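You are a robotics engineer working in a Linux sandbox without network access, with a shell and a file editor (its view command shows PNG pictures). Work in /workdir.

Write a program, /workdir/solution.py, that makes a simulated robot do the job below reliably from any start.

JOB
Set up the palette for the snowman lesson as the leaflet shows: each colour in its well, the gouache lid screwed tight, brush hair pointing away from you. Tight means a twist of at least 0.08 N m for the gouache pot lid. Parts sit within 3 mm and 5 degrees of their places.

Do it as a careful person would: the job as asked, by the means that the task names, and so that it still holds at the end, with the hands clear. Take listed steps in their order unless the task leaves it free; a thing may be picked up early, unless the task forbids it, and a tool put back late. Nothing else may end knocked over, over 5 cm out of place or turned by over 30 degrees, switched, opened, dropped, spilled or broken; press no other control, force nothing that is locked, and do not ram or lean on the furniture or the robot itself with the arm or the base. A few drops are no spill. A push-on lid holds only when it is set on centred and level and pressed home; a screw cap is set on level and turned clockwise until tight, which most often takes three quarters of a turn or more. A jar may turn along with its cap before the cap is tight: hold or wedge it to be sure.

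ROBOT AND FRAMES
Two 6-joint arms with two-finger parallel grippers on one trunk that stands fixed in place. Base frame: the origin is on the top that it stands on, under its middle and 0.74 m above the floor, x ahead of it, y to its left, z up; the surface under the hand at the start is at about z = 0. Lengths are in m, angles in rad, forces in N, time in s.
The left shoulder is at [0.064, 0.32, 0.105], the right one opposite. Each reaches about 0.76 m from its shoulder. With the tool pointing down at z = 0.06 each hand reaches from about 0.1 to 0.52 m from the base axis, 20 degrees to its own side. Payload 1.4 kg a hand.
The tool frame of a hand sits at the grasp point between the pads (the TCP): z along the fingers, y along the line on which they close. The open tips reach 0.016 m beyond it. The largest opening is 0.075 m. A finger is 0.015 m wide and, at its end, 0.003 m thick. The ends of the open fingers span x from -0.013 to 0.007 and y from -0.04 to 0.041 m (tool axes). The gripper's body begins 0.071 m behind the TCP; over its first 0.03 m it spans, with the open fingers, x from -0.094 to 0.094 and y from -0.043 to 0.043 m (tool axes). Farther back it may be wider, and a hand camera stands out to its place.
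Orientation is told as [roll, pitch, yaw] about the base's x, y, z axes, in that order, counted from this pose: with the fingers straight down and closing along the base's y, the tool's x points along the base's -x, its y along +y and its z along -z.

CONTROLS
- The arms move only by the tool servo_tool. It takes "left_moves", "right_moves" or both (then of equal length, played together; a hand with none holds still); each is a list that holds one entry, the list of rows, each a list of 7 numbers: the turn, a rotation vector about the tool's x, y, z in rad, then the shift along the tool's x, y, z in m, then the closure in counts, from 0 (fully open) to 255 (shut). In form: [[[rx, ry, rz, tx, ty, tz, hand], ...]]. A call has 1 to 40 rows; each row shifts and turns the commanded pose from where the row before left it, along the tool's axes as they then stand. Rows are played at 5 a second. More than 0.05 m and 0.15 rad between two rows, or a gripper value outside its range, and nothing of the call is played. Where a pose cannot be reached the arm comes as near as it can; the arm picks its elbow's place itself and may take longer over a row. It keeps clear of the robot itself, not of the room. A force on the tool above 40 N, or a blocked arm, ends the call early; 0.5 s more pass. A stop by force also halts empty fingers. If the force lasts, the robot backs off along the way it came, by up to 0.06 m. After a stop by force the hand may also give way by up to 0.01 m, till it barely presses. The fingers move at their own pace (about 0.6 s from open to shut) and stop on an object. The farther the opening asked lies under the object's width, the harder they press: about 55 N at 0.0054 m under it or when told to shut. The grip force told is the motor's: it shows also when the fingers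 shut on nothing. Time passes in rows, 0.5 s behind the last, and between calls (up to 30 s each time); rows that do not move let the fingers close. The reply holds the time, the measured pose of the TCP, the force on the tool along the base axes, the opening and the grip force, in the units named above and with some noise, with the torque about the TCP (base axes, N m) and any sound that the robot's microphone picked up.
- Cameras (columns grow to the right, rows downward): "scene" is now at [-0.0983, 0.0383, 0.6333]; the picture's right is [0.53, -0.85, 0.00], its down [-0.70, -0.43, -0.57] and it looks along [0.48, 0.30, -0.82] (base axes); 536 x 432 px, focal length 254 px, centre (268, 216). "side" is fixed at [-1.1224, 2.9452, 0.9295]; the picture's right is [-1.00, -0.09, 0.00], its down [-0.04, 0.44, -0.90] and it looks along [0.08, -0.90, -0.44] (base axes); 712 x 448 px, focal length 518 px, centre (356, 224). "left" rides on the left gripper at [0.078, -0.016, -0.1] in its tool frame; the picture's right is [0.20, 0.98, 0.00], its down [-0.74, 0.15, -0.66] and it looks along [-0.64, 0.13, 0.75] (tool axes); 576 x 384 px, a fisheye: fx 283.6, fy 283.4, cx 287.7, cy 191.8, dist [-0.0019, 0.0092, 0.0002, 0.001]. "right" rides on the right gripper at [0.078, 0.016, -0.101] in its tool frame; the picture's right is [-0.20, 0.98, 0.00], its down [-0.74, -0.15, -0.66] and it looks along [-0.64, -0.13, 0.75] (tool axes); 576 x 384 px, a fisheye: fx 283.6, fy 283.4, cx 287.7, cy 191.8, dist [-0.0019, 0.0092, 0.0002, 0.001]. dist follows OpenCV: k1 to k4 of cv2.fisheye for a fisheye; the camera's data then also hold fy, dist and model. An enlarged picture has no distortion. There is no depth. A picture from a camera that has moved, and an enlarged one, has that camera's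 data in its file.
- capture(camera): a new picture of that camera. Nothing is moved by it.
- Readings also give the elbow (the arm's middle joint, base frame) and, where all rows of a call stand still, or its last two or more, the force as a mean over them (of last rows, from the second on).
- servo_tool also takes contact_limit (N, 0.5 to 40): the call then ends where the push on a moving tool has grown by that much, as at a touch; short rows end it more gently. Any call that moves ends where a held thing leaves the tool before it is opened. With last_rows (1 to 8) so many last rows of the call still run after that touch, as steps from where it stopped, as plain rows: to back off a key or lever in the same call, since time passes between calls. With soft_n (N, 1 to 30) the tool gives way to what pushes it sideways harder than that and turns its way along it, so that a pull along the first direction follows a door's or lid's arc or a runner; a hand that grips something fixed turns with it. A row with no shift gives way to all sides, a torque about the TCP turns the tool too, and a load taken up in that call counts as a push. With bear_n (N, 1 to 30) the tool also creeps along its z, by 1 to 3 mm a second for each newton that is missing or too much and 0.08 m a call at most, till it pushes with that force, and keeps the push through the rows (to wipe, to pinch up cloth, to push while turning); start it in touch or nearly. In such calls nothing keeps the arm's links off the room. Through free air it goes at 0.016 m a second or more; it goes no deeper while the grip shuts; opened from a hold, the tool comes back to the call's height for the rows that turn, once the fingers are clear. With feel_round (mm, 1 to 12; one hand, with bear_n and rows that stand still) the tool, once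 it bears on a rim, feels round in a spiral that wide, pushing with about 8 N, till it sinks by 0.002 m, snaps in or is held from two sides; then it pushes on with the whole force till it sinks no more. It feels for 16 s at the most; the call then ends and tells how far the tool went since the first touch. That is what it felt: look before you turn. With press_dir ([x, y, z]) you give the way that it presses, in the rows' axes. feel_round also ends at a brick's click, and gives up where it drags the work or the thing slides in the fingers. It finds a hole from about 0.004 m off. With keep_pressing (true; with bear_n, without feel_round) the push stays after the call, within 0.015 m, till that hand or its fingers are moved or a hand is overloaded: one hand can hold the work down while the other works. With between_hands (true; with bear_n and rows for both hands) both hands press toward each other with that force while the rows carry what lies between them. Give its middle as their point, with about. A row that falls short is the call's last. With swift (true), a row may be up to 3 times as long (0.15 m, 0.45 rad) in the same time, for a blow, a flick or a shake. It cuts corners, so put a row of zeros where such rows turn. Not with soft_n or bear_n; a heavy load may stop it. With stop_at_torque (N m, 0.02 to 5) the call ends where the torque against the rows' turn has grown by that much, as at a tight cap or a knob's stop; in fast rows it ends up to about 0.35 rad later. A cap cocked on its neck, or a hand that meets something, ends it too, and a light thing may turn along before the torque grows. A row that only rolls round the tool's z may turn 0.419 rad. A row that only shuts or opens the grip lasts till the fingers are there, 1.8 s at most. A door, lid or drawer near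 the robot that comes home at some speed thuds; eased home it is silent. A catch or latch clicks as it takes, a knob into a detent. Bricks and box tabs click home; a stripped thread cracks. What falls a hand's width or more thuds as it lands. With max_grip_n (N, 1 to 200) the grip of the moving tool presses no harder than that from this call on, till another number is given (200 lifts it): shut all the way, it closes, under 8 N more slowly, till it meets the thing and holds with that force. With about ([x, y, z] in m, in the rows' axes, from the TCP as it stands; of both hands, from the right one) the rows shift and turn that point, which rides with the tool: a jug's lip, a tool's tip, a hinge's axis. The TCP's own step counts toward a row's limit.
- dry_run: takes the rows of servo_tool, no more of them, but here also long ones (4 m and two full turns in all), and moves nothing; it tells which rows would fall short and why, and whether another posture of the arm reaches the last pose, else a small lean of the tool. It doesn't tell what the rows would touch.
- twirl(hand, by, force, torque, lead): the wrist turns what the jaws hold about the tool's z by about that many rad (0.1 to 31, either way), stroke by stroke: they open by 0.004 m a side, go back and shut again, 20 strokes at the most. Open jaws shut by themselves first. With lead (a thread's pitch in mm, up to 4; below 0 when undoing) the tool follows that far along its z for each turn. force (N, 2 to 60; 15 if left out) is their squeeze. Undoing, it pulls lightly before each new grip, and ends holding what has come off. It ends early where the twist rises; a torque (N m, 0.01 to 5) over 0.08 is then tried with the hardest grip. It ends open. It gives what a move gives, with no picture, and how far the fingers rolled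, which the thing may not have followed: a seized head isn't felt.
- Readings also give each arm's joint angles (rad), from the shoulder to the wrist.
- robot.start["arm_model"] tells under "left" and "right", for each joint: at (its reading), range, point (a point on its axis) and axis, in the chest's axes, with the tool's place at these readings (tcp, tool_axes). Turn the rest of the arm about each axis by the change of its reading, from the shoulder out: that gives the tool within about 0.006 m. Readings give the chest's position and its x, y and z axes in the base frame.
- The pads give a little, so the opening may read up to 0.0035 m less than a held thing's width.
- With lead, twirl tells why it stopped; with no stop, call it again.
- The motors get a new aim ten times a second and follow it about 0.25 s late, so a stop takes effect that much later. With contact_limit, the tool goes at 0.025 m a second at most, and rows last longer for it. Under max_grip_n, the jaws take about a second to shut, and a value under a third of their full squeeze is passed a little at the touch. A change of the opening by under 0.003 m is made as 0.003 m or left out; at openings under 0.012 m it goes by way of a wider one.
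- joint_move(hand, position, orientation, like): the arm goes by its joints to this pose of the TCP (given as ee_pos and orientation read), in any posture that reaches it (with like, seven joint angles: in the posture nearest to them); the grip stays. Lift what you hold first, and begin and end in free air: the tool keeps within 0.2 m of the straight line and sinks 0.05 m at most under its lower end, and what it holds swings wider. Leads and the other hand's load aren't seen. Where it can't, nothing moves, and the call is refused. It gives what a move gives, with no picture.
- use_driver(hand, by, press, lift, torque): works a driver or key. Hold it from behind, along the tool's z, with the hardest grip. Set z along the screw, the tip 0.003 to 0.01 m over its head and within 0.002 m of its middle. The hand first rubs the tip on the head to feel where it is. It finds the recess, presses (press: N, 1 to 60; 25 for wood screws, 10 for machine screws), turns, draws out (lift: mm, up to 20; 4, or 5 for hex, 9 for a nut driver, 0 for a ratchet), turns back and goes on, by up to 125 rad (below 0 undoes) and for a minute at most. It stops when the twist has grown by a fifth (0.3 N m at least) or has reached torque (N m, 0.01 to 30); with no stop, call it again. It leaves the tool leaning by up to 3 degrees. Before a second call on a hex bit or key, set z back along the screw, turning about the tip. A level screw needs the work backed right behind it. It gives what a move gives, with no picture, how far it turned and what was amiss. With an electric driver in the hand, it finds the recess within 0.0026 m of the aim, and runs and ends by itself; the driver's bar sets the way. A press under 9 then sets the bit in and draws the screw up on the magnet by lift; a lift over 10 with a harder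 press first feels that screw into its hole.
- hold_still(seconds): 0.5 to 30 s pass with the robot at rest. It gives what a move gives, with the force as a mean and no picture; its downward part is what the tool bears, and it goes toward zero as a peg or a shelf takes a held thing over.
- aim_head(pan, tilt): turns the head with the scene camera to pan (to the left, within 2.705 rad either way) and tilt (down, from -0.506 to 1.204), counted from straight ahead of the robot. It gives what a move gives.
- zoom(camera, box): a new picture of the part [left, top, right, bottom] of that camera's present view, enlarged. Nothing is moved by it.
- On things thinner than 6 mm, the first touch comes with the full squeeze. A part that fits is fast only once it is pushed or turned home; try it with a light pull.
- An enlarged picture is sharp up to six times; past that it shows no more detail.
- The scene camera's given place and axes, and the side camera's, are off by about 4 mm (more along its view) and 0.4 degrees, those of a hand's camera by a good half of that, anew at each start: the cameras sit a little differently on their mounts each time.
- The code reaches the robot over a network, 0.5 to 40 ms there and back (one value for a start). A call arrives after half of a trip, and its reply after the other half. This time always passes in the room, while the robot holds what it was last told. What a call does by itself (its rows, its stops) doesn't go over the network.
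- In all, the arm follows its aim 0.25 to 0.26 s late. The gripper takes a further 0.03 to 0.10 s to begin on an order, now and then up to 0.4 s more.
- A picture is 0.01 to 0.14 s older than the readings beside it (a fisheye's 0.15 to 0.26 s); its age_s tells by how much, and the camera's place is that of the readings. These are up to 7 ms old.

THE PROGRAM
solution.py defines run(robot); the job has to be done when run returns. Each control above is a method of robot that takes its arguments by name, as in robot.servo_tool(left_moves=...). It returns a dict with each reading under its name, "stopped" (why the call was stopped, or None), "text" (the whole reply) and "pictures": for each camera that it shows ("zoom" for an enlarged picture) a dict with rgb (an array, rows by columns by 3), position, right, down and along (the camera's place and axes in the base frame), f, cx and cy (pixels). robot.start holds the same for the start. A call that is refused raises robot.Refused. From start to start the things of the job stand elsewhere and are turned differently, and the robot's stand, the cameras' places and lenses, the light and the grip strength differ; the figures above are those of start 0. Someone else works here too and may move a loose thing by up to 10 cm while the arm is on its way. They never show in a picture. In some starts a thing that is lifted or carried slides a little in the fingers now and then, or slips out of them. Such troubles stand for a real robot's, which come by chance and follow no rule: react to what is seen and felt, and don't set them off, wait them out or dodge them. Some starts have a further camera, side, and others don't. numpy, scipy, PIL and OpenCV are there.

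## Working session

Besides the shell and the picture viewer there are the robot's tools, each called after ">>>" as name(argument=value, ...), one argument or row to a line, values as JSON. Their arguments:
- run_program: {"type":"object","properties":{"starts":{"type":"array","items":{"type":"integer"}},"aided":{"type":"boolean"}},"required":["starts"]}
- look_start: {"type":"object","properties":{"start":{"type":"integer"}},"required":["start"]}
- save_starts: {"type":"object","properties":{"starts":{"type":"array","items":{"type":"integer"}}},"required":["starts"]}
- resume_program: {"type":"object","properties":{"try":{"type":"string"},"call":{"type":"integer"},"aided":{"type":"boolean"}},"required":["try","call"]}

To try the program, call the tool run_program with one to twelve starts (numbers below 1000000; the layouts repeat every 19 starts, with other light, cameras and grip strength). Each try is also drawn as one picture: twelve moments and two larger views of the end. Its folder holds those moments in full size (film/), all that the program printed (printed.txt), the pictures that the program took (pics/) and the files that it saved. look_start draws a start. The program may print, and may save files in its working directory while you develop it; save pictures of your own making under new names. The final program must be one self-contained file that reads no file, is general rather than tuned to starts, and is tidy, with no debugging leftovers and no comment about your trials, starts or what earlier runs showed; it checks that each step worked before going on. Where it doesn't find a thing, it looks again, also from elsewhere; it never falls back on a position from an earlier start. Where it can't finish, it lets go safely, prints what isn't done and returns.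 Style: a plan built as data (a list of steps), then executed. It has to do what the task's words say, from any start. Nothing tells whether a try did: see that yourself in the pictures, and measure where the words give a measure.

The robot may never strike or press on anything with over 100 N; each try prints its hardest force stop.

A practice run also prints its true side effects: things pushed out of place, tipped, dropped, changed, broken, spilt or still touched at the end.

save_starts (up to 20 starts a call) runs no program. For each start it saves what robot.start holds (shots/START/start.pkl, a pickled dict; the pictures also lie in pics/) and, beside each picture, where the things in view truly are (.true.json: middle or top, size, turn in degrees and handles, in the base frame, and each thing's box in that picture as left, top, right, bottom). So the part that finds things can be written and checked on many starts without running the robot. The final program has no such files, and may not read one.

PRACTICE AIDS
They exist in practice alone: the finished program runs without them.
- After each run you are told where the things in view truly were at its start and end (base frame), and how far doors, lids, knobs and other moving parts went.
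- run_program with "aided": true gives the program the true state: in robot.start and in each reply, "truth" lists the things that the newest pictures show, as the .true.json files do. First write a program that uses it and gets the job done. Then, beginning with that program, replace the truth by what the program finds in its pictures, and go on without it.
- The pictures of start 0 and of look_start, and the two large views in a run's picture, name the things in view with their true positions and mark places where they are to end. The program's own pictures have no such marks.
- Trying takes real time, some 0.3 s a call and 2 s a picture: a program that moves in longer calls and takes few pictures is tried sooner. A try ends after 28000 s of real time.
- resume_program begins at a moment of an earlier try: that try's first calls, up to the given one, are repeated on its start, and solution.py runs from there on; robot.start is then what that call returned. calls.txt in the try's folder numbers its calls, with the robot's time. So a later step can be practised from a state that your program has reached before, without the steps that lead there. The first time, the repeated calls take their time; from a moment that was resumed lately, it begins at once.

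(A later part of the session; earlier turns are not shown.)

```bash
cd /workdir && cat src/h_grasps.py
```

```text
# ------------------------------------------------------------- grasp planning

PAD = 0.008
CARRY = 0.055
STAGING_COST = 0.8
ROCKING = 20 * DEG
SKEWS = [turned(skew) for skew in DEG * grid((-24, -12, 0, 12, 24), (0,), (-36, -24, -12, 0, 12, 24, 36)) if skew.any()]
Access = namedtuple("Access", "cost frame tool opening askew")
Transfer = namedtuple("Transfer", "cost arm grip pick put home")


def grips_of(kind, shift=NOWHERE):
    """Tool poses in the thing's frame: each way to close on it, at each lean about that line."""
    count = {0: 12, np.pi / 2: 4}.get(kind.period, 2)
    grips = []
    for yaw, lean in grid(np.arange(count) * 2 * np.pi / count, np.arange(-180, 180, 10) * DEG):
        turn = rot(yaw * Z) @ rot(-lean * Y) @ FINGERS_DOWN
        point = kind.pinch + 0.007 * (np.cos(lean) + abs(np.sin(lean)) - 1) * Z
        if abs(lean) > 45 * DEG:
            point = 0.5 * (kind.pinch + kind.height / 2 * Z) - 0.002 * turn[:, 2]
        grips.append(pose(point + rot(yaw * Z) @ shift - PAD * turn[:, 2], turn))
    return grips


def spare_shifts(kind):
    """By how much a grip may lie off its best place when there is no room for it there."""
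    if not kind.period:
        return [3 * MM * Z]
    if is_long(kind):
        return [2.5 * MM * Z] + [2.5 * MM * Z + side * 0.02 * X for side in (1, -1)]
    return [shift * MM * X for shift in (-11, -6, 6, 11)]


def hover_of(tool, thing, frame):
    """The pose, back along the fingers, from which the hand looks at the thing."""
    level = max(CARRY + 0.007, apply(frame, thing.skin)[:, 2].max() + 0.012) + 0.016
    return tool @ pose(-np.clip((level - tool[2, 3]) / -tool[2, 2], 0.03, 0.065) * Z)


def lifted_of(tool, thing, frame):
    """The pose in which the thing is carried off, or brought in."""
    height = max(CARRY - apply(frame, thing.skin)[:, 2].min(), 0.03)
    return pose(height * (Z - 0.6 * tool[:3, 2] * [1, 1, 0])) @ tool


def slant_cost(tool):
    slant = np.arccos(np.clip(-tool[2, 2], -1, 1))
    return 0.5 * slant + 2 * slant ** 2 if slant < 52 * DEG else np.inf


def alike(kind, frame):
    """The poses that do as well as this one for a square or a round thing."""
    count = {0: 12, np.pi / 2: 4}.get(kind.period, 1)
    return [frame @ turned(k * 2 * np.pi / count * Z) for k in range(count)]


def settled(desk, kind, frame):
    """The pose that a thing takes when it is let go in this one."""
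    turn = rot(yaw_of(frame) * Z) if tilt_of(frame) < 30 * DEG else frame[:3, :3]
    return resting(desk, kind, middle_of(kind, frame), turn)


def access(arm, obstacles, thing, frame, grip, gaps, skew=None):
    """How well the arm gets at the thing in this pose with this grip, its pads one of these gaps off; or None.

    With a skew the pads come askew to the thing and straighten it as they close."""
    tool, width, cost = frame @ grip, thing.kind.width, 0.0
    if skew is not None:
        tool = tool @ pose(PAD * Z) @ skew @ pose(-PAD * Z)
        across = apply(inv(tool) @ frame, thing.skin)[:, 1]
        tool, width = tool @ pose((across.min() + across.max()) / 2 * Y), np.ptp(across)
        cost = 0.4 + 2 * norm(rotvec(skew))
    cost += slant_cost(tool)
    if cost == np.inf or width + 2 * min(gaps) > WIDEST:
        return None
    hover, postures = hover_of(tool, thing, frame), []
    for step in (tool, between(tool, hover, 0.35), hover, lifted_of(tool, thing, frame)):
        postures.append(arm.solve(step))
        if postures[-1] is None:
            return None
    room, opening = max((min(side, *(room_at(arm, joints, width + 2 * side, obstacles) + 1 * MM
                                     for joints in postures[:2])), width + 2 * side) for side in gaps)
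    if room < 2 * MM or min(room_at(arm, joints, opening, obstacles) for joints in postures[2:]) < 2 * MM:
        return None
    slack = np.abs(np.array(postures)[..., None] - arm.chain.limits).min()
    cost += 0.4 * max(0, 1 - slack / 0.25) + max(0, 1 - room / min(max(gaps), 5 * MM))
    cost += sum(shift < 0.015 and turn < 25 * DEG for shift, turn in (gap(tool, other) for other in thing.missed))
    return Access(cost, frame, tool, min(opening, WIDEST), skew is not None)


def cheapest(options):
    return min(filter(None, options), key=lambda option: option.cost, default=None)


class Planner:
    """Works out by which arm and grip, and by way of which resting place, a thing gets home."""
    PICK_GAPS, PUT_GAPS = (3.5 * MM, 8 * MM), (2.5 * MM,)

    def __init__(self, desk, thing, ignored=()):
        self.desk, self.thing = desk, thing
        self.grips = grips_of(thing.kind)
        self.keys = list(itertools.product(desk.arms, range(len(self.grips))))
        self.obstacles = {arm: desk.obstacles(arm, thing, *ignored, other_arm=False) for arm in desk.arms}
        self.homes = alike(thing.kind, desk.palette @ thing.home)

    def accesses(self, keys, frames, gaps, skews=(None,)):
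        """The best access, over these poses and skews, for each arm and grip."""
        found = {(arm, index): cheapest(access(arm, self.obstacles[arm], self.thing, frame, self.grips[index], gaps, skew)
                                        for frame in frames for skew in skews) for arm, index in keys}
        return {key: value for key, value in found.items() if value}

    def picks(self, cramped):
        """In a cramped place, grips that are askew or off the middle count as well."""
        kind = self.thing.kind
        picks = self.accesses(self.keys, [self.thing.frame], self.PICK_GAPS, [None] + SKEWS * (cramped and not is_long(kind)))
        for shift in spare_shifts(kind) * cramped:
            first = len(self.grips)
            self.grips += grips_of(kind, shift)
            spare = self.accesses(itertools.product(self.desk.arms, range(first, len(self.grips))), [self.thing.frame],
                                  self.PICK_GAPS)
            picks.update({key: pick._replace(cost=pick.cost + 0.3 + 60 * norm(shift)) for key, pick in spare.items()})
        return picks

    def seats(self, keys):
        """A screw lid has to be held square to the wrist's axis, with room left for a stroke."""
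        if self.thing.kind is not LID:
            return self.accesses(keys, self.homes, self.PUT_GAPS)
        seats = {}
        for arm, index in keys:
            grip = self.grips[index]
            homes = [home for home in self.homes if grip[2, 2] < -np.cos(6 * DEG)
                     and all(arm.solve(home @ grip @ turned(turn * Z)) is not None for turn in (1.5, 3.0))]
            seats.update(self.accesses([(arm, index)], homes, self.PUT_GAPS))
        return seats

    def join(self, picks, puts, home):
        return cheapest(Transfer(picks[key].cost + puts[key].cost * (2 if home else 0.3), key[0], self.grips[key[1]],
                                 picks[key], puts[key], home) for key in picks if key in puts)

    def spots(self, turns):
        """Free, level resting poses, those first that both hands get at well."""
        desk, kind = self.desk, self.thing.kind
        obstacles = self.obstacles[desk.arms[0]]
        points = apply(desk.origin, grid(np.arange(-0.24, 0.15, 0.03), np.arange(-0.42, 0.43, 0.03), (0,)))
        reaches = np.array([norm((points - arm.chain.base)[:, :2], axis=1) for arm in desk.arms])
        for point in points[np.argsort(np.abs(reaches - 0.33).max(0))]:
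            frames = []
            for turn in turns if all(norm((point - spot)[:2]) > 0.06 for spot in desk.blocked) else ():
                frame = resting(desk, kind, point, turn)
                skin = apply(frame, self.thing.skin)
                grounds = {desk.ground(spot) for spot in skin + 0.008 * unit(skin - middle_of(kind, frame))}
                if len(grounds) > 1 or PALETTE_TOP in grounds or obstacles.distances(skin)[2:].min() < 0.02:
                    continue
                frames.append(frame)
            if frames:
                yield frames

    def staged(self, picks, tilt):
        """The best first transfer of those that set the thing down at this tilt for a second one."""
        kind, best = self.thing.kind, None
        yaws = np.arange(0, 2 * np.pi if tilt or is_long(kind) else kind.period, 30 * DEG)
        turns = [rot(yaw * Z) @ rot(tilt * X) for yaw in (yaws if len(yaws) else [0])]
        costs = {key: pick.cost + 0.3 * min(slant_cost(frame @ self.grips[key[1]]) for frame in alike(kind, turned(tilt * X)))
                 for key, pick in picks.items()}
        picks = {key: picks[key] for key in sorted(costs, key=costs.get)[:14] if costs[key] < np.inf}
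        seats = dict(sorted(self.seats(self.keys).items(), key=lambda item: item[1].cost)[:16])
        for number, frames in enumerate(self.spots(turns) if picks else ()):
            for frame in frames:
                first = self.join(picks, self.accesses(picks, alike(kind, frame), self.PUT_GAPS), False)
                second = first and self.onward(settled(self.desk, kind, frame), seats)
                if second:
                    best = cheapest([best, first._replace(cost=first.cost + second.cost + STAGING_COST + 3 * tilt)])
            if number > 30 or best and number > 1:
                break
        return best

    def onward(self, frame, seats):
        """How the thing would go on from a resting pose: home, or else on to its feet."""
        if tilt_of(frame) < 5 * DEG:
            return self.join(self.accesses(seats, [frame], self.PICK_GAPS), seats, True)
        picks = self.accesses(self.keys, [frame], self.PICK_GAPS)
        upright = [resting(self.desk, self.thing.kind, frame[:3, 3], rot(yaw * Z) @ rot(ROCKING * X))
                   for yaw in np.arange(0, 360, 60) * DEG]
        return self.join(picks, self.accesses(picks, [each for pose_ in upright for each in alike(self.thing.kind, pose_)],
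                                              self.PUT_GAPS), False)

    def renewed(self, transfer):
        """The same transfer for the thing's newest pose, if it is still about as good."""
        for skews in ([None], SKEWS):
            pick = cheapest(access(transfer.arm, self.obstacles[transfer.arm], self.thing, self.thing.frame,
                                   transfer.grip, self.PICK_GAPS, skew) for skew in skews)
            if pick and pick.cost < transfer.pick.cost + 0.5:
                return transfer._replace(pick=pick)
        return None

    def best_of(self, picks, homeward):
        direct = self.join(picks, self.seats(picks), True) if homeward else None
        if not picks or direct and direct.cost < cheapest(picks.values()).cost + STAGING_COST + 0.6:
            return direct
        return cheapest([direct, self.staged(picks, 0)])

    def next_transfer(self, homeward, holder=None):
        """The best next transfer; with a holder, one that goes on from its present grip."""
        if holder is None:
            picks = self.picks(False)
        else:
            self.grips.append(inv(holder.hold))
            picks = {(holder, len(self.grips) - 1): Access(0.0, self.thing.frame, holder.tool, holder.opening, False)}
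        best = self.best_of(picks, homeward)
        if holder is None and (best is None or best.pick.cost > 1.5):
            picks = self.picks(True)
            best = cheapest([best, self.best_of(picks, homeward)])
        if is_long(self.thing.kind):
            return best
        return best or self.staged(picks, ROCKING) or self.staged(picks, np.pi / 2)


def lying_on(desk, thing):
    """The loose things that lean on this one."""
    lifted = apply(raised(thing.frame, 0.012), grid(*(np.linspace(-half, half, 5) for half in thing.kind.half),
                                                    (0, thing.kind.height)))
    return [other for other in desk.lying(thing) if not other.placed and other.middle[2] > thing.middle[2] + 4 * MM
            and tilt_of(other.frame) > 30 * DEG and Obstacles(other.solids()).clearance(lifted) < 1 * MM]


def hindrance(desk, thing):
    """A loose neighbour without which a hand would get at the thing, or None."""
    near = [other for other in desk.lying(thing) if not other.placed and norm(other.middle - thing.middle) < 0.13]
    near.sort(key=lambda other: norm(other.middle - thing.middle))
    for others in [[other] for other in near[:4]] + [near[:3]] * (len(near) > 1):
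        if Planner(desk, thing, others).picks(False):
            return next((other for other in others if Planner(desk, other).picks(True)), None)
    return None
```

```bash
cd /workdir && sed -n 1,330p src/i_job.py
```

```text
# -------------------------------------------------------------------- the job

def parts():
    """The leaflet: each part with its colour, in percent of the palette's white, and its place."""
    colours = {"leaf green": (34, 72, 17), "lemon": (110, 102, 10), "orange": (110, 54, 14), "ochre": (89, 71, 32),
               "turquoise": (19, 72, 75), "cobalt": (21, 36, 90), "violet": (48, 24, 74), "grey": (59, 62, 66),
               "sienna": (48, 28, 19), "red": (99, 19, 17), "rose": (108, 51, 78), "black": (23, 22, 22)}
    floor = -WELL_DEPTH
    return [Thing(name + " pan", PAN, colour, (*well, floor)) for (name, colour), well in zip(colours.items(), PAN_WELLS)] + [
        Thing("mixing dish", DISH, (37, 48, 74), (*DISH_WELL, floor), -np.pi / 2),
        Thing("gouache pot", POT, (115, 118, 120), (*POT_WELL, floor)),
        Thing("dipper", DIPPER, (32, 33, 34), (*DIPPER_WELL, floor)),
        Thing("lid", LID, (33, 34, 36), (*POT_WELL, floor + 0.04), entry=0.006, sink=0.0045),
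        Thing("wash brush", WASH_BRUSH, (22, 51, 51), (0, CRADLES[0], 0.0155), entry=POST_TOP - 0.0155),
        Thing("round brush", ROUND_BRUSH, (61, 19, 18), (0, CRADLES[1], 0.0146), entry=POST_TOP - 0.0146)]


GRIP_FORCE, TOUCH_FORCE = 20, 8
LID_TORQUE, THREAD_PITCH, STROKE = 0.15, 0.003, 3.8
ATTEMPTS = 10
BRUSH_PLAY = np.r_[MM * np.array([3, 0.5, 1]), DEG * np.array([1, 1.5, 0.7])]
SPIRAL = [pose(radius * rot(turn * Z) @ X) for radius, turn in np.linspace((0.8 * MM, 0), (2.2 * MM, 4 * np.pi), 17)]
PARKED = [(heading, 0.24, 0.16, 0.2) for heading in (1.3, 0.9, 0.5, 0.2, 0.0)]
SWUNG_BACK, SWUNG_IN = [(2.3, 0.45, 0.17, 0.55)], [(-0.5, 0.42, 0.17, 0.5)]
SURVEY_POSTURES = [(SWUNG_BACK, SWUNG_BACK), (SWUNG_IN, SWUNG_BACK), (SWUNG_BACK, SWUNG_IN)]
SCOUTING = grid(np.arange(-1.6, 2.1, 0.6), (0.2,)).tolist() + grid(np.arange(1.4, -1.1, -0.4), (0.37,)).tolist()
SURVEY_TILES = grid((-0.23, 0.05), (-0.4, -0.19, 0.02, 0.23, 0.44), (0,))


class Job:
    def __init__(self, robot):
        self.robot = robot
        self.arms = [Arm(robot, side) for side in ("left", "right")]
        self.things = {thing.name: thing for thing in parts()}
        self.desk = self.head = self.head_error = self.white = None
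        self.desk_doubted = self.lid_tight = False

    # ---- moving about

    def travel(self, arm, tool):
        goal = arm.solve(tool, 0.005)
        path = None if goal is None else way_to(self.desk, arm, goal)
        if path is None:
            raise Trouble("the %s arm has no free way" % arm.side)
        reason = arm.follow(path)
        if reason:
            raise Trouble("the %s arm was stopped on its way: %s" % (arm.side, reason))

    def has_room(self, arm, tool):
        joints = arm.solve(tool)
        return joints is not None and room_at(arm, joints, WIDEST, self.desk.obstacles(arm)) > 0.015

    def take_posture(self, arm, postures):
        """Takes the first of these postures for which there is room."""
        for posture in postures:
            tool = polar(arm, *posture)
            if gap(arm.tool, tool)[0] < 0.03:
                return
            if self.has_room(arm, tool):
                return self.travel(arm, tool)

    def back_off(self, arm):
        """Gets a hand out from between things; it keeps only what it has a known hold on."""
        if arm.load is not None and arm.opening < arm.load.kind.width - 6 * MM:
            arm.load.frame, arm.load = None, None
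        if arm.load is None and arm.closure == 255:
            arm.open_to(arm.opening + 6 * MM)
            arm.play(arm.still(1))
        tool = arm.tool
        way = Z if arm.load else -tool[:3, 2]
        for height in (0.1, 0.085, 0.07):
            path = arm.straight(pose((height - tool[2, 3]) / max(way[2], 0.6) * way) @ tool)
            if tool[2, 3] < height - 0.01 and path is not None:
                arm.follow(path, 0.4)
                return

    def employ(self, arm):
        for other in self.arms:
            if other is not arm:
                self.take_posture(other, PARKED)
        if len(arm.sightings) < 3:
            self.calibrate(arm)

    # ---- the head's camera

    def orient(self):
        """Finds the palette and turns the head to it."""
        view = View(self.robot.start["pictures"]["scene"])
        for pan in (None, 0.5, -0.5, 0.0):
            if pan is not None:
                self.robot.aim_head(pan=pan, tilt=0.95)
                view = View(self.robot.capture(camera="scene")["pictures"]["scene"])
            fit = best_fit([find_palette(view, [pose(point, rot(yaw * Z)) for yaw in np.arange(-9, 10, 3) * DEG], 0.07)
                            for point in grid((0.27, 0.4), np.arange(-0.5, 0.51, 0.125), (PALETTE_TOP,))], np.eye(4))
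            if fit.score > 0.7:
                break
        else:
            raise Trouble("the palette is not to be seen")
        palette = pose(view.on_level(view.project(fit.frame[:3, 3]), PALETTE_TOP), rot(yaw_of(fit.frame) * Z))
        self.desk = Desk(palette, list(self.things.values()), self.arms)
        sight = apply(palette, (-0.08, 0.05, 0)) - view.frame[:3, 3] * [1, 0, 1]
        self.robot.aim_head(pan=float(np.arctan2(sight[1], sight[0])), tilt=float(np.arctan2(-sight[2], norm(sight[:2]))))
        self.head = View(self.robot.capture(camera="scene")["pictures"]["scene"])
        return True

    def head_view(self, point, radius):
        box = self.head.box(point, radius, self.head.size[0] / self.head.size[1])
        view = View(self.robot.zoom(camera="scene", box=box)["pictures"]["zoom"])
        if self.head_error is not None:
            view.frame = self.head_error @ view.frame
        view.white = self.white
        self.desk.hide_robot(view)
        return view

    def check_palette(self):
        """The first time this ties the head's camera to the palette; later it follows a palette that has moved."""
        desk = self.desk
        view = self.head_view(desk.palette[:3, 3], 0.24)
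        guesses = [desk.palette @ turned(yaw * Z) for yaw in np.arange(-10, 11, 2) * DEG]
        fit = find_palette(view.without(desk.hulls(view)), guesses, 0.1)
        if fit.score < 0.6:
            raise Trouble("the palette is not to be seen")
        if self.head_error is None:
            self.head_error, self.white = desk.palette @ inv(fit.frame), white_of(view, fit.frame)
            return
        seen = pose(view.on_level(view.project(fit.frame[:3, 3]), PALETTE_TOP), rot(yaw_of(fit.frame) * Z))
        shift, turn = gap(seen, desk.palette)
        if shift > 2 * MM or turn > 0.6 * DEG:
            for thing in desk.things:
                if thing.placed:
                    thing.frame = seen @ inv(desk.palette) @ thing.frame
            desk.palette = seen

    def sweep_for(self, views, tilts, wanted):
        samples = {id(thing.kind): thing for thing in wanted if max(tilts) < 30 * DEG or not is_long(thing.kind)}
        return [sighting for thing in samples.values() for sighting in sweep(self.desk, views, thing, tilts)]

    def survey(self, wanted, thorough=True):
        """Looks over the desk with the head's camera, the arms out of its way, till these things are clearly seen."""
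        rounds, sightings, unseen = [], [], wanted
        for postures in SURVEY_POSTURES if thorough else SURVEY_POSTURES[:1]:
            if not unseen:
                return
            for arm, posture in sorted(zip(self.arms, postures), key=lambda pair: pair[1] is SWUNG_IN):
                self.take_posture(arm, posture + PARKED)
            self.check_palette()
            rounds.append([self.head_view(point, 0.19) for point in apply(self.desk.origin, SURVEY_TILES)])
            for tilts in (LEVEL, TIPPED):
                sightings += self.sweep_for(rounds[-1], tilts, unseen)
                unseen = set(wanted) - set(claim(self.desk, sightings))
        for views in rounds * thorough:
            sightings += self.sweep_for(views, FALLEN, unseen)
            unseen = set(wanted) - set(claim(self.desk, sightings))

    def look_round(self):
        self.survey(self.desk.things)
        return True

    def find(self, thing):
        """Looks for a thing with the head's camera, and then from close by with the hands'."""
        self.survey([thing])
        for arm, (heading, radius) in itertools.product(self.arms, SCOUTING):
            if thing.frame is not None and not (thing.doubtful and len(thing.refuted) > 1):
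                return
            tool = polar(arm, heading, radius, 0.16, 0.25)
            if self.desk.covers(tool[:3, 3], 0.05) and self.has_room(arm, tool):
                self.employ(arm)
                self.travel(arm, tool)
                view = arm.look()
                views = [view.without(self.desk.hulls(view))]
                claim(self.desk, [each for tilts in (LEVEL, TIPPED, FALLEN) for each in self.sweep_for(views, tilts, [thing])])
        if thing.frame is None:
            thing.refuted.clear()
            raise Trouble("the %s is nowhere to be seen" % thing.name, ATTEMPTS // 2)

    # ---- the hands' cameras

    def calibrate(self, arm):
        """Learns the errors of an arm's readings from views of its fingers and of the palette."""
        arm.open_to(WIDEST)
        fingers_found = False
        for spin, height, lean, aside in ((0, 0.14, 0.15, 0), (0.7, 0.11, 0.0, 0.06), (-0.7, 0.12, 0.35, -0.06),
                                          (0.3, 0.13, 0.3, 0), (-0.3, 0.13, 0.1, 0)):
            sight = (apply(self.desk.palette, (-0.02, aside, 0)) - arm.chain.base) * [1, 1, 0]
            far = np.clip((norm(sight) - 0.4) / 0.2, 0, 1)
            turn = rot((np.arctan2(sight[1], sight[0]) + spin * (1 - 0.4 * far)) * Z)
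            offset = sight - 0.06 * turn @ X
            offset *= np.clip(norm(offset), 0.22, 0.4) / norm(offset)
            self.travel(arm, pose(arm.chain.base + offset + height * Z, turn @ rot(-(lean + 0.2 * far) * Y) @ FINGERS_DOWN))
            fingers_found = fingers_found or arm.find_fingers()
            if fingers_found:
                view = arm.look()
                fit = self.palette_in([view], arm, True)
                if fit.score > 0.6:
                    arm.white = white_of(view, fit.frame) if arm.white is None else arm.white
                    arm.learn(inv(arm.tool) @ fit.frame, fit.covariance, self.desk.palette)
            if len(arm.sightings) >= 3:
                return
        raise Trouble("the %s hand's camera does not make out its fingers and the palette" % arm.side)

    def palette_in(self, views, arm, afar=False, guess=None):
        """Fits the palette in pictures from this hand, the widest first."""
        desk = self.desk
        views = [view.without(desk.hulls(view)) for view in views]
        guess = desk.palette if guess is None else guess
        if afar:
            guesses = [guess @ turned(yaw * Z) for yaw in np.arange(-9, 10, 1.5) * DEG]
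            if not arm.sightings:
                guesses = [arm.tool @ inv(tool) @ guess for tool in arm.possible_tools()]
            guess = find_palette(views[0], guesses, 0.03).frame
        spread = np.repeat([3 * MM, 1 * DEG], 3) * (3 if afar else 1)
        fit = refine(views[:1], palette_edges, guess, guess, spread, (8, 5, 3))
        return refine(views, palette_edges, fit.frame, guess, spread, (5, 3, 2, 2))

    def examine(self, arm, thing):
        """Takes a close look at a loose thing and its neighbours."""
        desk, kind, before = self.desk, thing.kind, thing.frame
        view = arm.look(thing.middle, 0.065 + kind.half[0])
        clear = view.without(desk.hulls(view, thing))
        guesses = [raised(before, height) @ turned(yaw * Z) for yaw in np.arange(-6, 7, 3) * DEG for height in (-0.004, 0.004)]
        fit = best_fit([] if is_brush(kind) else [pinpoint(clear, kind.edges, guesses, 0.025, CLOSE_UP)], before)
        fit = close_fit(desk, clear, kind, thing.middle, fit)
        middle, colour = middle_of(kind, fit.frame), colour_of(view, kind, fit.frame)
        likelier = [other for other in desk.things if other.kind is kind and not other.placed
                    and mismatch(other, colour) < mismatch(thing, colour) - 0.5]
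        if fit.score < 0.5 or fit.seen < 0.3 or likelier or any(
                norm(other.middle - middle) < 0.012 for other in desk.lying(thing)):
            thing.refute()
            raise Trouble("the %s is not where it was seen" % thing.name)
        thing.frame, thing.doubtful = aligned(kind, fit.frame, before), False
        shift = thing.middle - middle_of(kind, before)
        for other in desk.lying(thing):
            if not other.placed and not is_brush(other.kind) and norm(other.middle - thing.middle) < 0.085:
                fit = pinpoint(view, other.kind.edges, [pose(share * shift) @ other.frame for share in (0, 1)], 0.012, CLOSE_UP)
                if fit.score > LIKELY and fit.seen > 0.5:
                    other.frame = fit.frame

    def inspect_load(self, arm):
        """Measures how the thing sits in the fingers; gives the picture."""
        thing = arm.load
        kind, guess = thing.kind, arm.tool @ arm.hold
        view = arm.look(middle_of(kind, guess), 0.045 + 0.8 * kind.half[0])
        play = BRUSH_PLAY if is_brush(kind) else np.repeat([3 * MM, 5 * DEG], 3)
        fit = refine([view], kind.edges, guess, guess, play, (12, 8, 5, 3, 2, 2))
        if fit.score < SURE:
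            pad = arm.tool @ pose(PAD * Z)
            guesses = [pad @ pose(MM * np.array([x, 0, z]), rot(pitch * DEG * Y)) @ inv(pad) @ guess
                       for x, z, pitch in grid(range(-12, 13, 4), range(-9, 7, 3), range(-30, 31, 5))]
            shifted = pinpoint(view, kind.edges, guesses, 2.5 * MM, CLOSE_UP, play)
            fit = shifted if shifted.score > fit.score + 0.05 else fit
        if fit.score < 0.45:
            raise Trouble("the %s is not to be seen in the fingers" % thing.name)
        thing.frame = aligned(kind, fit.frame, guess)
        arm.hold = inv(arm.tool) @ thing.frame
        return view

    # ---- picking and putting

    def approach(self, thing, homeward):
        """Brings a hand over the thing; gives the transfer that holds up to a close look."""
        transfer = Planner(self.desk, thing).next_transfer(homeward)
        for _ in range(3):
            if transfer is None:
                break
            arm = transfer.arm
            self.employ(arm)
            arm.open_to(WIDEST)
            thing.missed.append(transfer.pick.tool)
            self.travel(arm, hover_of(transfer.pick.tool, thing, thing.frame))
            thing.missed.pop()
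            if gap(thing.frame, self.desk.palette @ thing.home)[0] < 0.015 and self.confirm(arm, thing):
                break
            self.examine(arm, thing)
            planner = Planner(self.desk, thing)
            transfer = planner.renewed(transfer) or planner.next_transfer(homeward)
            if transfer and transfer.arm is arm:
                shift, turn = gap(arm.tool, hover_of(transfer.pick.tool, thing, thing.frame))
                if shift < 0.02 and turn < 25 * DEG:
                    return transfer
        return None

    def pick(self, thing, transfer):
        arm, tool = transfer.arm, transfer.pick.tool
        thing.missed.append(tool)
        self.grasp(arm, thing, tool, transfer.pick.opening)
        miss = apply(inv(arm.tool), tool[:3, 3]) * [1, 0, 1]
        arm.load, arm.hold, arm.mishaps = thing, pose(miss) @ inv(transfer.grip), 0
        arm.slide(raised(arm.tool, 0.01), lifted_of(tool, thing, thing.frame))
        self.check_grip(arm)
        thing.missed.pop()

    def grasp(self, arm, thing, tool, opening):
        hover = hover_of(tool, thing, thing.frame)
        arm.open_to(opening)
        arm.slide(hover)
        arm.slide(between(tool, hover, 0.5), speed=0.4)
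        arm.slide(tool, speed=0.12, contact_limit=TOUCH_FORCE)
        if gap(arm.tool, tool)[0] > 3.5 * MM:
            raise Trouble("the fingers met something on the way to the %s" % thing.name)
        arm.open_to(0)
        arm.play(arm.still(2), max_grip_n=GRIP_FORCE)
        if not -5 * MM < arm.opening - thing.kind.width < 0.3 * thing.kind.width:
            raise Trouble("the fingers did not close on the %s" % thing.name)

    def check_grip(self, arm):
        if arm.opening < arm.load.kind.width - 6 * MM:
            raise Trouble("the %s has slipped out of the fingers" % arm.load.name)

    def release(self, arm):
        """Opens a little and draws the fingers back."""
        thing, tool = arm.load, arm.tool
        thing.frame = tool @ arm.hold
        arm.open_to(max(arm.opening, thing.kind.width) + 2 * Planner.PUT_GAPS[0])
        arm.play(arm.still(1))
        arm.load = None
        hover = hover_of(tool, thing, thing.frame)
        arm.slide(between(tool, hover, 0.45), speed=0.4)
        arm.open_to(WIDEST)
        arm.slide(hover)

    def carry(self, arm, frame):
        """Brings the load over this pose and looks whether it can still be set down there; gives the picture."""
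        thing, hold = arm.load, arm.hold
        self.travel(arm, lifted_of(frame @ inv(hold), thing, frame))
        self.check_grip(arm)
        view = self.inspect_load(arm)
        self.check_hold(arm, hold, frame)
        return view

    def check_hold(self, arm, hold, frame):
```

```bash
cd /workdir && sed -n 330,640p src/i_job.py; cat build.py devtail.py
```

```text
    def check_hold(self, arm, hold, frame):
        thing = arm.load
        shift, turn = gap(hold, arm.hold)
        if (shift > 5 * MM or turn > 6 * DEG) and not access(arm, self.desk.obstacles(arm), thing, frame, inv(arm.hold),
                                                             Planner.PUT_GAPS):
            raise Trouble("the %s has shifted in the fingers" % thing.name)

    def rest(self, arm, frame):
        """Sets the load down at a resting place."""
        thing = arm.load
        self.carry(arm, frame)
        tool = frame @ inv(arm.hold)
        arm.slide(raised(tool, 0.035))
        arm.slide(raised(tool, 0.007), speed=0.12, contact_limit=TOUCH_FORCE)
        arm.slide(raised(tool, -0.008), speed=0.04, contact_limit=5)
        self.check_grip(arm)
        if arm.tool[2, 3] > tool[2, 3] + 0.011:
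            self.desk.blocked.append(frame[:3, 3])
            raise Trouble("something lies where the %s was to rest" % thing.name)
        self.release(arm)
        thing.frame = settled(self.desk, thing.kind, thing.frame)

    def unload(self, arm):
        """Sets the load down on a free spot however it is held, or else right under the hand."""
        thing, hold = arm.load, arm.hold
        turns = [rot(yaw * Z) @ (arm.tool @ hold)[:3, :3] for yaw in np.arange(0, 360, 30) * DEG]
        for frame in itertools.chain.from_iterable(Planner(self.desk, thing).spots(turns)):
            over = raised(frame @ inv(hold), 0.04)
            if self.has_room(arm, over) and arm.straight(raised(over, -0.05), start=over):
                with contextlib.suppress(Trouble):
                    self.travel(arm, over)
                break
        drop = apply(arm.tool @ hold, thing.skin)[:, 2].min() + 0.005
        arm.slide(raised(arm.tool, -drop), speed=0.08, contact_limit=TOUCH_FORCE)
        self.release(arm)
        thing.frame = settled(self.desk, thing.kind, thing.frame)

    def line_up(self, arm, home):
        """Carries the load to its place; gives the palette's pose as this hand sees it."""
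        desk = self.desk
        close = self.carry(arm, desk.palette @ home)
        views = [arm.look(), close]
        fit = self.palette_in(views, arm)
        if fit.score < 0.6:
            fit = self.palette_in(views, arm, True)
        if fit.score < 0.6 or gap(fit.frame, desk.palette)[0] > 0.012:
            self.desk_doubted = True
            raise Trouble("the palette is not where it was seen")
        seen = inv(arm.tool) @ fit.frame
        arm.learn(seen, fit.covariance, desk.palette)
        return arm.tool @ seen

    def take_aim(self, arm, palette, home, height):
        """Holds the load at this height over its place till it is seen to be steady; gives the palette's pose."""
        desk, thing = self.desk, arm.load
        for _ in range(4):
            hold = arm.hold
            arm.slide(raised(palette @ home, height) @ inv(hold), speed=0.2)
            self.check_grip(arm)
            view = self.inspect_load(arm)
            palette = refine([view.without(desk.hulls(view))], palette_edges, palette, palette,
                             np.repeat([1 * MM, 0.15 * DEG], 3), (8, 5, 3, 2, 2)).frame
            self.check_hold(arm, hold, palette @ home)
            if norm(apply(hold, thing.skin) - apply(arm.hold, thing.skin), axis=1).max() < 2 * MM:
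                break
        return palette

    def insert(self, arm, home):
        """Lowers the load into its place. Where it catches on the rim, it is circled under a light push."""
        def over(height):
            return raised(palette @ home, height) @ inv(arm.hold)

        def goes_down():
            arm.slide(over(-1.2 * MM), speed=0.06, contact_limit=TOUCH_FORCE)
            self.check_grip(arm)
            return arm.tool[2, 3] < over(2.8 * MM)[2, 3]

        palette, entry = self.line_up(arm, home), arm.load.entry
        arm.slide(over(entry + 0.016))
        for _ in range(4):
            palette = self.take_aim(arm, palette, home, entry + 0.006)
            arm.slide(over(entry + 0.003), speed=0.1)
            if goes_down():
                return
            pushing = over(arm.tool[2, 3] - over(1.2 * MM)[2, 3])
            arm.slide(*(offset @ pushing for offset in SPIRAL), pushing, speed=0.03)
            if goes_down():
                return
            arm.slide(over(entry + 0.011), speed=0.2)
        self.desk_doubted = True
        raise Trouble("the %s does not go into its place" % arm.load.name)

    def confirm(self, arm, thing):
        """Looks from the hand whether the thing sits in its place."""
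        desk, kind = self.desk, thing.kind
        view = arm.look(thing.middle, 0.06 + kind.half[0])
        view.frame = desk.palette @ inv(self.palette_in([view], arm).frame) @ view.frame
        view = view.without(desk.hulls(view, thing))
        home = aligned(kind, desk.palette @ thing.home, thing.frame)
        fit = fit_in_place(view, thing, home)
        if fit.score < LIKELY or not is_brush(kind):
            fit = close_fit(desk, view, kind, thing.middle, fit)
        thing.placed = fit.score > 0.45 and is_home(thing, fit.frame, home)
        if fit.score > 0.45:
            thing.frame = fit.frame
        return thing.placed

    # ---- the lid

    def turn_lid(self, arm, angle):
        """Turns the lid along its thread, clockwise if above zero, as far as the wrist goes.

        Gives how far it went, and whether the twist stopped it."""
        tool, first = arm.tool, arm.joints[5]
        centre, path = pose((tool @ arm.hold)[:3, 3]), []
        for count, turn in enumerate(np.sign(angle) * np.arange(0.03, abs(angle), 0.095)):
            sunk = min(0.5 * count, 1) * MM + THREAD_PITCH * turn / (2 * np.pi)
            joints = arm.solve(raised(centre @ turned(-turn * Z) @ inv(centre) @ tool, -sunk))
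            if joints is None:
                break
            path.append(joints)
        reason = arm.play(arm.rows(path), stop_at_torque=LID_TORQUE * (1 if angle > 0 else 4))
        return abs(arm.joints[5] - first), reason is not None

    def stroke(self, lid):
        """Grips the lid on the pot and turns it once; tells whether it has come to a firm stop."""
        planner = Planner(self.desk, lid)
        seats = planner.seats(planner.keys)
        if not seats:
            raise Trouble("no hand can turn the lid")
        (arm, index), seat = min(seats.items(), key=lambda item: item[1].cost)
        self.employ(arm)
        arm.open_to(WIDEST)
        self.travel(arm, hover_of(seat.tool, lid, lid.frame))
        if not self.confirm(arm, lid):
            raise Trouble("the lid does not sit on the pot")
        grip = planner.grips[index]
        self.grasp(arm, lid, pose(lid.frame[:3, 3], seat.frame[:3, :3]) @ grip, lid.kind.width + 0.012)
        arm.load, arm.hold = lid, inv(grip)
        try:
            firm = self.turn_lid(arm, STROKE)[1]
            if firm:
                slack, firm = self.turn_lid(arm, 1.0)
                firm = firm and slack < 0.5
        finally:
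            self.release(arm)
        if not self.confirm(arm, lid):
            raise Trouble("the lid does not sit on the pot")
        return firm

    # ---- the steps; each tells whether it is done

    def place(self, name):
        thing = self.things[name]
        if thing.kind is LID and not self.things["gouache pot"].placed:
            raise Trouble("the gouache pot is not in its well")
        if not thing.placed:
            self.advance(thing)
        return thing.placed

    def tighten(self, name):
        """Turns the lid till it stops firmly with its thread used up."""
        lid = self.things[name]
        if self.place(name) and not self.lid_tight:
            firm = self.stroke(lid)
            sunk = (self.desk.palette @ lid.home)[2, 3] - lid.frame[2, 3]
            self.lid_tight = firm and sunk > lid.sink - 1.5 * MM
        return self.lid_tight

    def advance(self, thing, homeward=True):
        """Makes one transfer: home if the grip allows it, else to a resting place."""
        desk = self.desk
        arm = next((arm for arm in self.arms if arm.load is thing), None)
        transfer = None
        if arm is None:
            if thing.frame is None:
                self.find(thing)
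            for other in lying_on(desk, thing):
                return self.advance(other, False)
            transfer = self.approach(thing, homeward)
            if thing.placed:
                return
            if transfer is None:
                other = hindrance(desk, thing) if homeward else None
                if other is None:
                    if thing.doubtful:
                        thing.refute()
                    thing.doubtful = self.desk_doubted = True
                    raise Trouble("no hand gets at the %s" % thing.name)
                return self.advance(other, False)
            arm = transfer.arm
            self.pick(thing, transfer)
        if transfer is None or transfer.pick.askew or arm.opening > thing.kind.width + 1 * MM:
            self.inspect_load(arm)
            transfer = Planner(desk, thing).next_transfer(homeward, arm)
            if transfer is None:
                return self.unload(arm)
        if not transfer.home:
            return self.rest(arm, transfer.put.frame)
        self.insert(arm, inv(desk.palette) @ transfer.put.frame)
        try:
            if thing.kind is LID:
                self.turn_lid(arm, STROKE)
        finally:
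            self.release(arm)
        if not self.confirm(arm, thing):
            raise Trouble("the %s does not sit in its place" % thing.name)

    def clear_hands(self):
        for arm in self.arms:
            self.back_off(arm)
            if arm.load is not None:
                self.unload(arm)
        for arm in self.arms:
            self.take_posture(arm, PARKED)

    def review(self):
        """Looks at the palette with the head's camera; what is not seen in its place counts as undone."""
        desk = self.desk
        for arm in self.arms:
            self.take_posture(arm, SWUNG_BACK + PARKED)
        self.check_palette()
        views = [self.head_view(apply(desk.palette, (0, side, 0.01)), 0.125) for side in (0.095, -0.095)]
        for thing in desk.things:
            if thing.placed and not (thing.kind is POT and self.things["lid"].placed):
                view = views[int(thing.home[1, 3] < 0)]
                home = desk.palette @ thing.home
                fit = fit_in_place(view.without(desk.hulls(view, thing)), thing, home)
                thing.placed = (fit.score > 0.5 and is_home(thing, fit.frame, home, 1.5)
                                and mismatch(thing, colour_of(view, thing.kind, fit.frame)) < 1.2)
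        return True

    def recover(self, troubles):
        """Frees the hands after a trouble, and looks over the desk anew if the troubles go on."""
        for arm in self.arms:
            self.back_off(arm)
            arm.mishaps += 1
            if arm.load is not None and arm.mishaps > 2:
                self.unload(arm)
        if self.desk is not None and (self.desk_doubted or troubles % 3 == 0):
            self.desk_doubted = False
            self.survey([thing for thing in self.desk.lying() if not thing.placed], False)
            self.check_palette()

    def carry_out(self, step):
        """Works at a step till it is done or the attempts are used up."""
        attempts, troubles, pending = 0, 0, False
        while attempts < ATTEMPTS:
            try:
                if pending:
                    pending = False
                    self.recover(troubles)
                for arm in self.arms:
                    if arm.load is not None and (arm.load.name,) != step.arguments:
                        self.advance(arm.load, False)
                if step.action(self, *step.arguments):
                    return True
                attempts += 1
            except (Trouble, self.robot.Refused) as trouble:
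                print("%s: %s" % (step.words, trouble))
                attempts, troubles, pending = attempts + getattr(trouble, "attempts", 1), troubles + 1, True
        with contextlib.suppress(Trouble, self.robot.Refused):
            self.recover(1)
        return False


# ------------------------------------------------------------------- the plan

Step = namedtuple("Step", "words action arguments")


def make_plan():
    """The leaflet's steps in its order."""
    plan = []
    for thing in parts():
        plan.append(Step("put the %s in its place" % thing.name, Job.place, (thing.name,)))
        if thing.kind is LID:
            plan.append(Step("screw the lid tight", Job.tighten, (thing.name,)))
    return plan


PREPARATION = [Step("find the palette", Job.orient, ()), Step("look over the desk", Job.look_round, ())]
REVIEW = Step("look over the palette", Job.review, ())


def run(robot):
    job, plan = Job(robot), make_plan()
    undone = plan
    if all(job.carry_out(step) for step in PREPARATION):
        for step in plan + [REVIEW]:
            job.carry_out(step)
        undone = [step for step in plan if not job.carry_out(step)]
        with contextlib.suppress(Trouble, robot.Refused):
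            job.clear_hands()
    for step in undone:
        print("Not done:", step.words)
    if not undone:
        print("The palette is set up.")
"""build.py [dev]: writes solution.py"""
import sys,glob
src=''.join(open(f).read() for f in sorted(glob.glob('/workdir/src/*.py')))
if len(sys.argv)>1: src+='\n\n'+open('/workdir/devtail.py').read()+'\n'+(open(sys.argv[1]).read() if sys.argv[1]!='dev' else '')
open('/workdir/solution.py','w').write(src)
compile(src,'solution.py','exec'); print(len(src.splitlines()),'lines')
# ======== development only
import pickle,time,traceback,sys,os
np.set_printoptions(suppress=True,linewidth=200)
class Dev:
    robot=None; job=None; fits=[]; t0=time.time(); lines=open('trace.txt','w'); shots=0
def say(*a):
    print('[%d %.0fs %.0f]'%(Dev.robot.calls,Dev.robot.clock,time.time()-Dev.t0),*a,file=Dev.lines,flush=True)
class Logged:
    def __init__(s,robot,calls=0):
        s._r=robot; s.start=robot.start; s.Refused=robot.Refused; s.calls=calls; s.clock=0; s.truth={}; s.log=[]; s.see(robot.start)
    def see(s,r):
        s.clock=r.get('clock',s.clock)
        for x in r.get('truth') or []: s.truth[x['name']]=x
    def __getattr__(s,n):
        def f(**k):
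            r=getattr(s._r,n)(**k); s.calls+=1; s.see(r)
            s.log.append((s.calls,n,k,{a:b for a,b in r.items() if a not in('pictures','truth')}))
            if r.get('stopped') and 'as much as was asked' not in r['stopped']: say('   STOPPED',r['stopped'])
            t=r.get('text','')
            if 'ound' in t or 'heard' in t: say('   TEXT',[l for l in t.splitlines() if 'ound' in l or 'heard' in l])
            return r
        return f
def six(F): return '(%s | %s)'%(' '.join('%.1f'%(v*1e3) for v in F[:3,3]),' '.join('%.1f'%(v/DEG) for v in rotvec(F)))
TRUE_NAMES={'round brush':'crimson sable brush','wash brush':'teal wash brush','gouache pot':'square gouache pot','dipper':'steel dipper'}
def true_of(thing):
    return Dev.robot.truth.get(TRUE_NAMES.get(thing.name,thing.name.replace(' pan',' paint pan')))
def true_text(thing):
    x=true_of(thing)
    if not x: return ''
    off=round((Dev.job.desk.origin[1,3]-.285)/.05)*.05
    c=np.array(x.get('centre',x.get('middle',(0,0,0))))-[.35,.285+off,PALETTE_TOP]-middle_of(thing.kind,thing.home)
    return 'TRUE rel home %s yaw %s tilt %s'%((c*1e3).round(1),x.get('yaw'),x.get('tilt'))
def true_err(thing):
    x=true_of(thing)
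    if not x: return ''
    off=round((Dev.job.desk.origin[1,3]-.285)/.05)*.05
    return 'ERR %s'%((apply(inv(Dev.job.desk.origin),thing.middle)-(np.array(x['centre'])-[.35,.285+off,PALETTE_TOP]))*1e3).round(1)
_aligned=aligned
def aligned(*a):
    Dev.fit=Dev.last; return _aligned(*a)
def keep(view,tag,**data):
    Dev.shots+=1
    d=dict(view.__dict__); d['image']=None; d['spread']={}; d['rgb']=cv2.imencode('.jpg',view.rgb,[1,97,cv2.IMWRITE_JPEG_SAMPLING_FACTOR,cv2.IMWRITE_JPEG_SAMPLING_FACTOR_444])[1]; d['hidden']=cv2.imencode('.png',view.hidden)[1]
    os.makedirs('views',exist_ok=True)
    pickle.dump(dict(view=d,state=state(Dev.job),truth=dict(Dev.robot.truth),**data),open('views/%04d_%s.pkl'%(Dev.robot.calls,tag),'wb'))
ARM_KEYS='mishaps errors footing sightings closure hold aim reading opening joints mount_error stated_mount white reply'.split()
def state(job):
    return dict(arms=[{**{k:getattr(a,k) for k in ARM_KEYS if k!='reply'},'load':a.load and a.load.name} for a in job.arms],
        things={n:dict(frame=t.frame,placed=t.placed,doubtful=t.doubtful,refuted=list(t.refuted),missed=list(t.missed)) for n,t in job.things.items()},
        desk=job.desk and (job.desk.origin,job.desk.palette),head_error=job.head_error,white=job.white,calls=Dev.robot.calls)
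def restore(job,st):
    for a,d in zip(job.arms,st['arms']): a.__dict__.update(d); a.load=d['load'] and job.things[d['load']]
    for n,d in st['things'].items(): job.things[n].__dict__.update(d)
    job.desk=Desk(st['desk'][0],list(job.things.values()),job.arms); job.desk.palette=st['desk'][1]; job.head_error=st['head_error']; job.white=st['white']
def checkpoint(tag):
    os.makedirs('states',exist_ok=True)
    pickle.dump(state(Dev.job),open('states/%04d.pkl'%Dev.robot.calls,'wb')); say('CHECKPOINT',tag)
def begin(robot,resume=None):
    """resume: (run folder, call)"""
    Dev.robot=R=Logged(robot)
    if resume:
        base=resume[0]
        R.start=pickle.load(open('/workdir/runs/%s/start.pkl'%base,'rb'))
    pickle.dump(dict(R.start),open('start.pkl','wb'))
    Dev.job=job=Job(R)
    if resume:
        restore(job,pickle.load(open('/workdir/runs/%s/states/%04d.pkl'%resume,'rb')))
        R.calls=resume[1]; job.head=View(R.capture(camera='scene')['pictures']['scene'])
    return job
def finish():
    pickle.dump(Dev.robot.log,open('log.pkl','wb'))
def wrap_method(cls,name,after=None,before=None):
    f=getattr(cls,name)
    def g(s,*a,**k):
        if before: before(s,*a,**k)
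        try: r=f(s,*a,**k)
        except Trouble as e:
            if not hasattr(e,'told'): e.told=1; say('TROUBLE in',name,':',e)
            raise
        if after: after(r,s,*a,**k)
        return r
    setattr(cls,name,g)
_refine=refine
def refine(*a,**k):
    f=_refine(*a,**k); Dev.last=f; return f
_best=best_fit
def best_fit(*a):
    f=_best(*a); Dev.last=f; return f
wrap_method(Arm,'look',lambda r,s,*a:keep(r,s.side+('_zoom' if a else '_wide')))
wrap_method(Job,'head_view',lambda r,s,*a:keep(r,'head'))
wrap_method(Arm,'find_fingers',lambda r,s:say('fingers',s.side,r,'%.2f'%Dev.last.score,six(s.mount_error)))
wrap_method(Arm,'learn',lambda r,s,seen,c,p:say('learn',s.side,(s.errors*np.r_[[1/DEG]*8,[1e3]*3]).round(1),'res',six(inv(p)@s.tool@seen)))
wrap_method(Job,'palette_in',lambda r,s,*a,**k:say('palette %.2f seen %.2f'%(r.score,r.seen),six(inv(s.desk.palette)@r.frame)))
def _ex_before(s,arm,t): Dev.before=t.frame
wrap_method(Job,'examine',lambda r,s,arm,t:say('examine',t.name,'moved',((t.middle-middle_of(t.kind,Dev.before))*1e3).round(1),'%.1f deg'%(gap(t.frame,Dev.before)[1]/DEG),'tilt %.1f'%(tilt_of(t.frame)/DEG),'z %.1f'%(t.frame[2,3]*1e3),'score %.2f'%Dev.fit.score,true_err(t)),_ex_before)
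def _il_before(s,arm): Dev.before=arm.hold
wrap_method(Job,'inspect_load',lambda r,s,arm:say('load %.2f/%.2f'%(Dev.last.score,Dev.last.seen),'change (tool axes)',((arm.hold[:3,3]-Dev.before[:3,3])*1e3).round(1),(rotvec(arm.hold@inv(Dev.before))/DEG).round(1),'y %.1f'%(apply(arm.hold,arm.load.kind.pinch)[1]*1e3),'w %.1f'%(arm.opening*1e3),true_text(arm.load)),_il_before)
def _slide(r,s,*frames,**k):
    frame=frames[-1]
    if k.get('speed',.5)>.3: return
    e=s.tool@inv(frame); say('   miss',((s.tool[:3,3]-frame[:3,3])*1e3).round(1),(rotvec(e)/DEG).round(1),'F',s.reply[s.side+'_contact_force'],'STOP' if r else '',true_text(s.load) if s.load else '')
wrap_method(Arm,'slide',_slide)
def _tr(r,s,*a):
    sl=lambda x:np.arccos(-x.tool[2,2])/DEG
    say('plan',s.thing.name,r and '%s cost %.1f slant %.0f/%.0f open %.0f home %s skew %.0f to %s'%(r.arm.side,r.cost,sl(r.pick),sl(r.put),r.pick.opening*1e3,r.home,gap(r.pick.tool,r.pick.frame@r.grip)[1]/DEG,six(r.put.frame)))
wrap_method(Planner,'next_transfer',_tr)
wrap_method(Job,'pick',lambda _,s,t,r:say('picked',t.name,'w %.1f'%(r.arm.opening*1e3),r.arm.reply[r.arm.side+'_gripper_force']))
wrap_method(Job,'confirm',lambda r,s,arm,t:say('CONFIRMED' if r else 'NOT CONFIRMED',t.name,'%.2f'%Dev.last.score,six(inv(s.desk.palette@t.home)@aligned(t.kind,t.frame,s.desk.palette@t.home)),true_text(t)))
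wrap_method(Job,'survey',lambda r,s,*a,**k:say('surveyed; missing',[t.name for t in s.desk.things if t.frame is None],'doubtful',[t.name for t in s.desk.lying() if t.doubtful],'tilted',[(t.name,round(tilt_of(t.frame)/DEG)) for t in s.desk.lying() if tilt_of(t.frame)>.15]))
wrap_method(Job,'check_palette',lambda r,s:say('head palette %.2f'%Dev.last.score,six(s.desk.palette)))
for _n in('travel','rest','insert','line_up','release','calibrate','place','advance','take_aim','carry','find','grasp','stroke'): wrap_method(Job,_n)
wrap_method(Job,'turn_lid',lambda r,s,arm,a:say('turn_lid %.2f %s'%r,'F',arm.reply[arm.side+'_contact_force'],'M',arm.reply[arm.side+'_moment'],'w %.1f'%(arm.opening*1e3),'tool',six(inv(s.desk.palette@arm.load.home)@arm.tool@arm.hold),true_text(s.things['gouache pot'])))
wrap_method(Job,'unload',None,lambda s,arm:say('UNLOAD',arm.load.name))
wrap_method(Job,'review',lambda r,s:say('REVIEW undone',[t.name for t in s.desk.things if not t.placed]))
def _co(r,s,step):
    say('STEP',step.words,'done' if r else 'FAILED')
    if s.desk and Dev.robot.calls>getattr(Dev,'at',0): checkpoint(step.words); Dev.at=Dev.robot.calls
wrap_method(Job,'carry_out',_co)
_run,_Job=run,Job
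def run(robot):
    job=begin(robot,globals().get('RESUME')); Job.__init__=lambda s,r:(s.__dict__.update(job.__dict__),setattr(Dev,'job',s))[1]
    try: _run(job.robot)
    except Exception: say('CRASH',traceback.format_exc()); _print('CRASH',traceback.format_exc().splitlines()[-1])
    say('END'); finish()
_print=print
def print(*a,**k):
    if 'file' in k: return _print(*a,**k)
    say('PRINT',*a)
    if str(a[0]).startswith(('Not done','The palette is set')): _print(*a)
```

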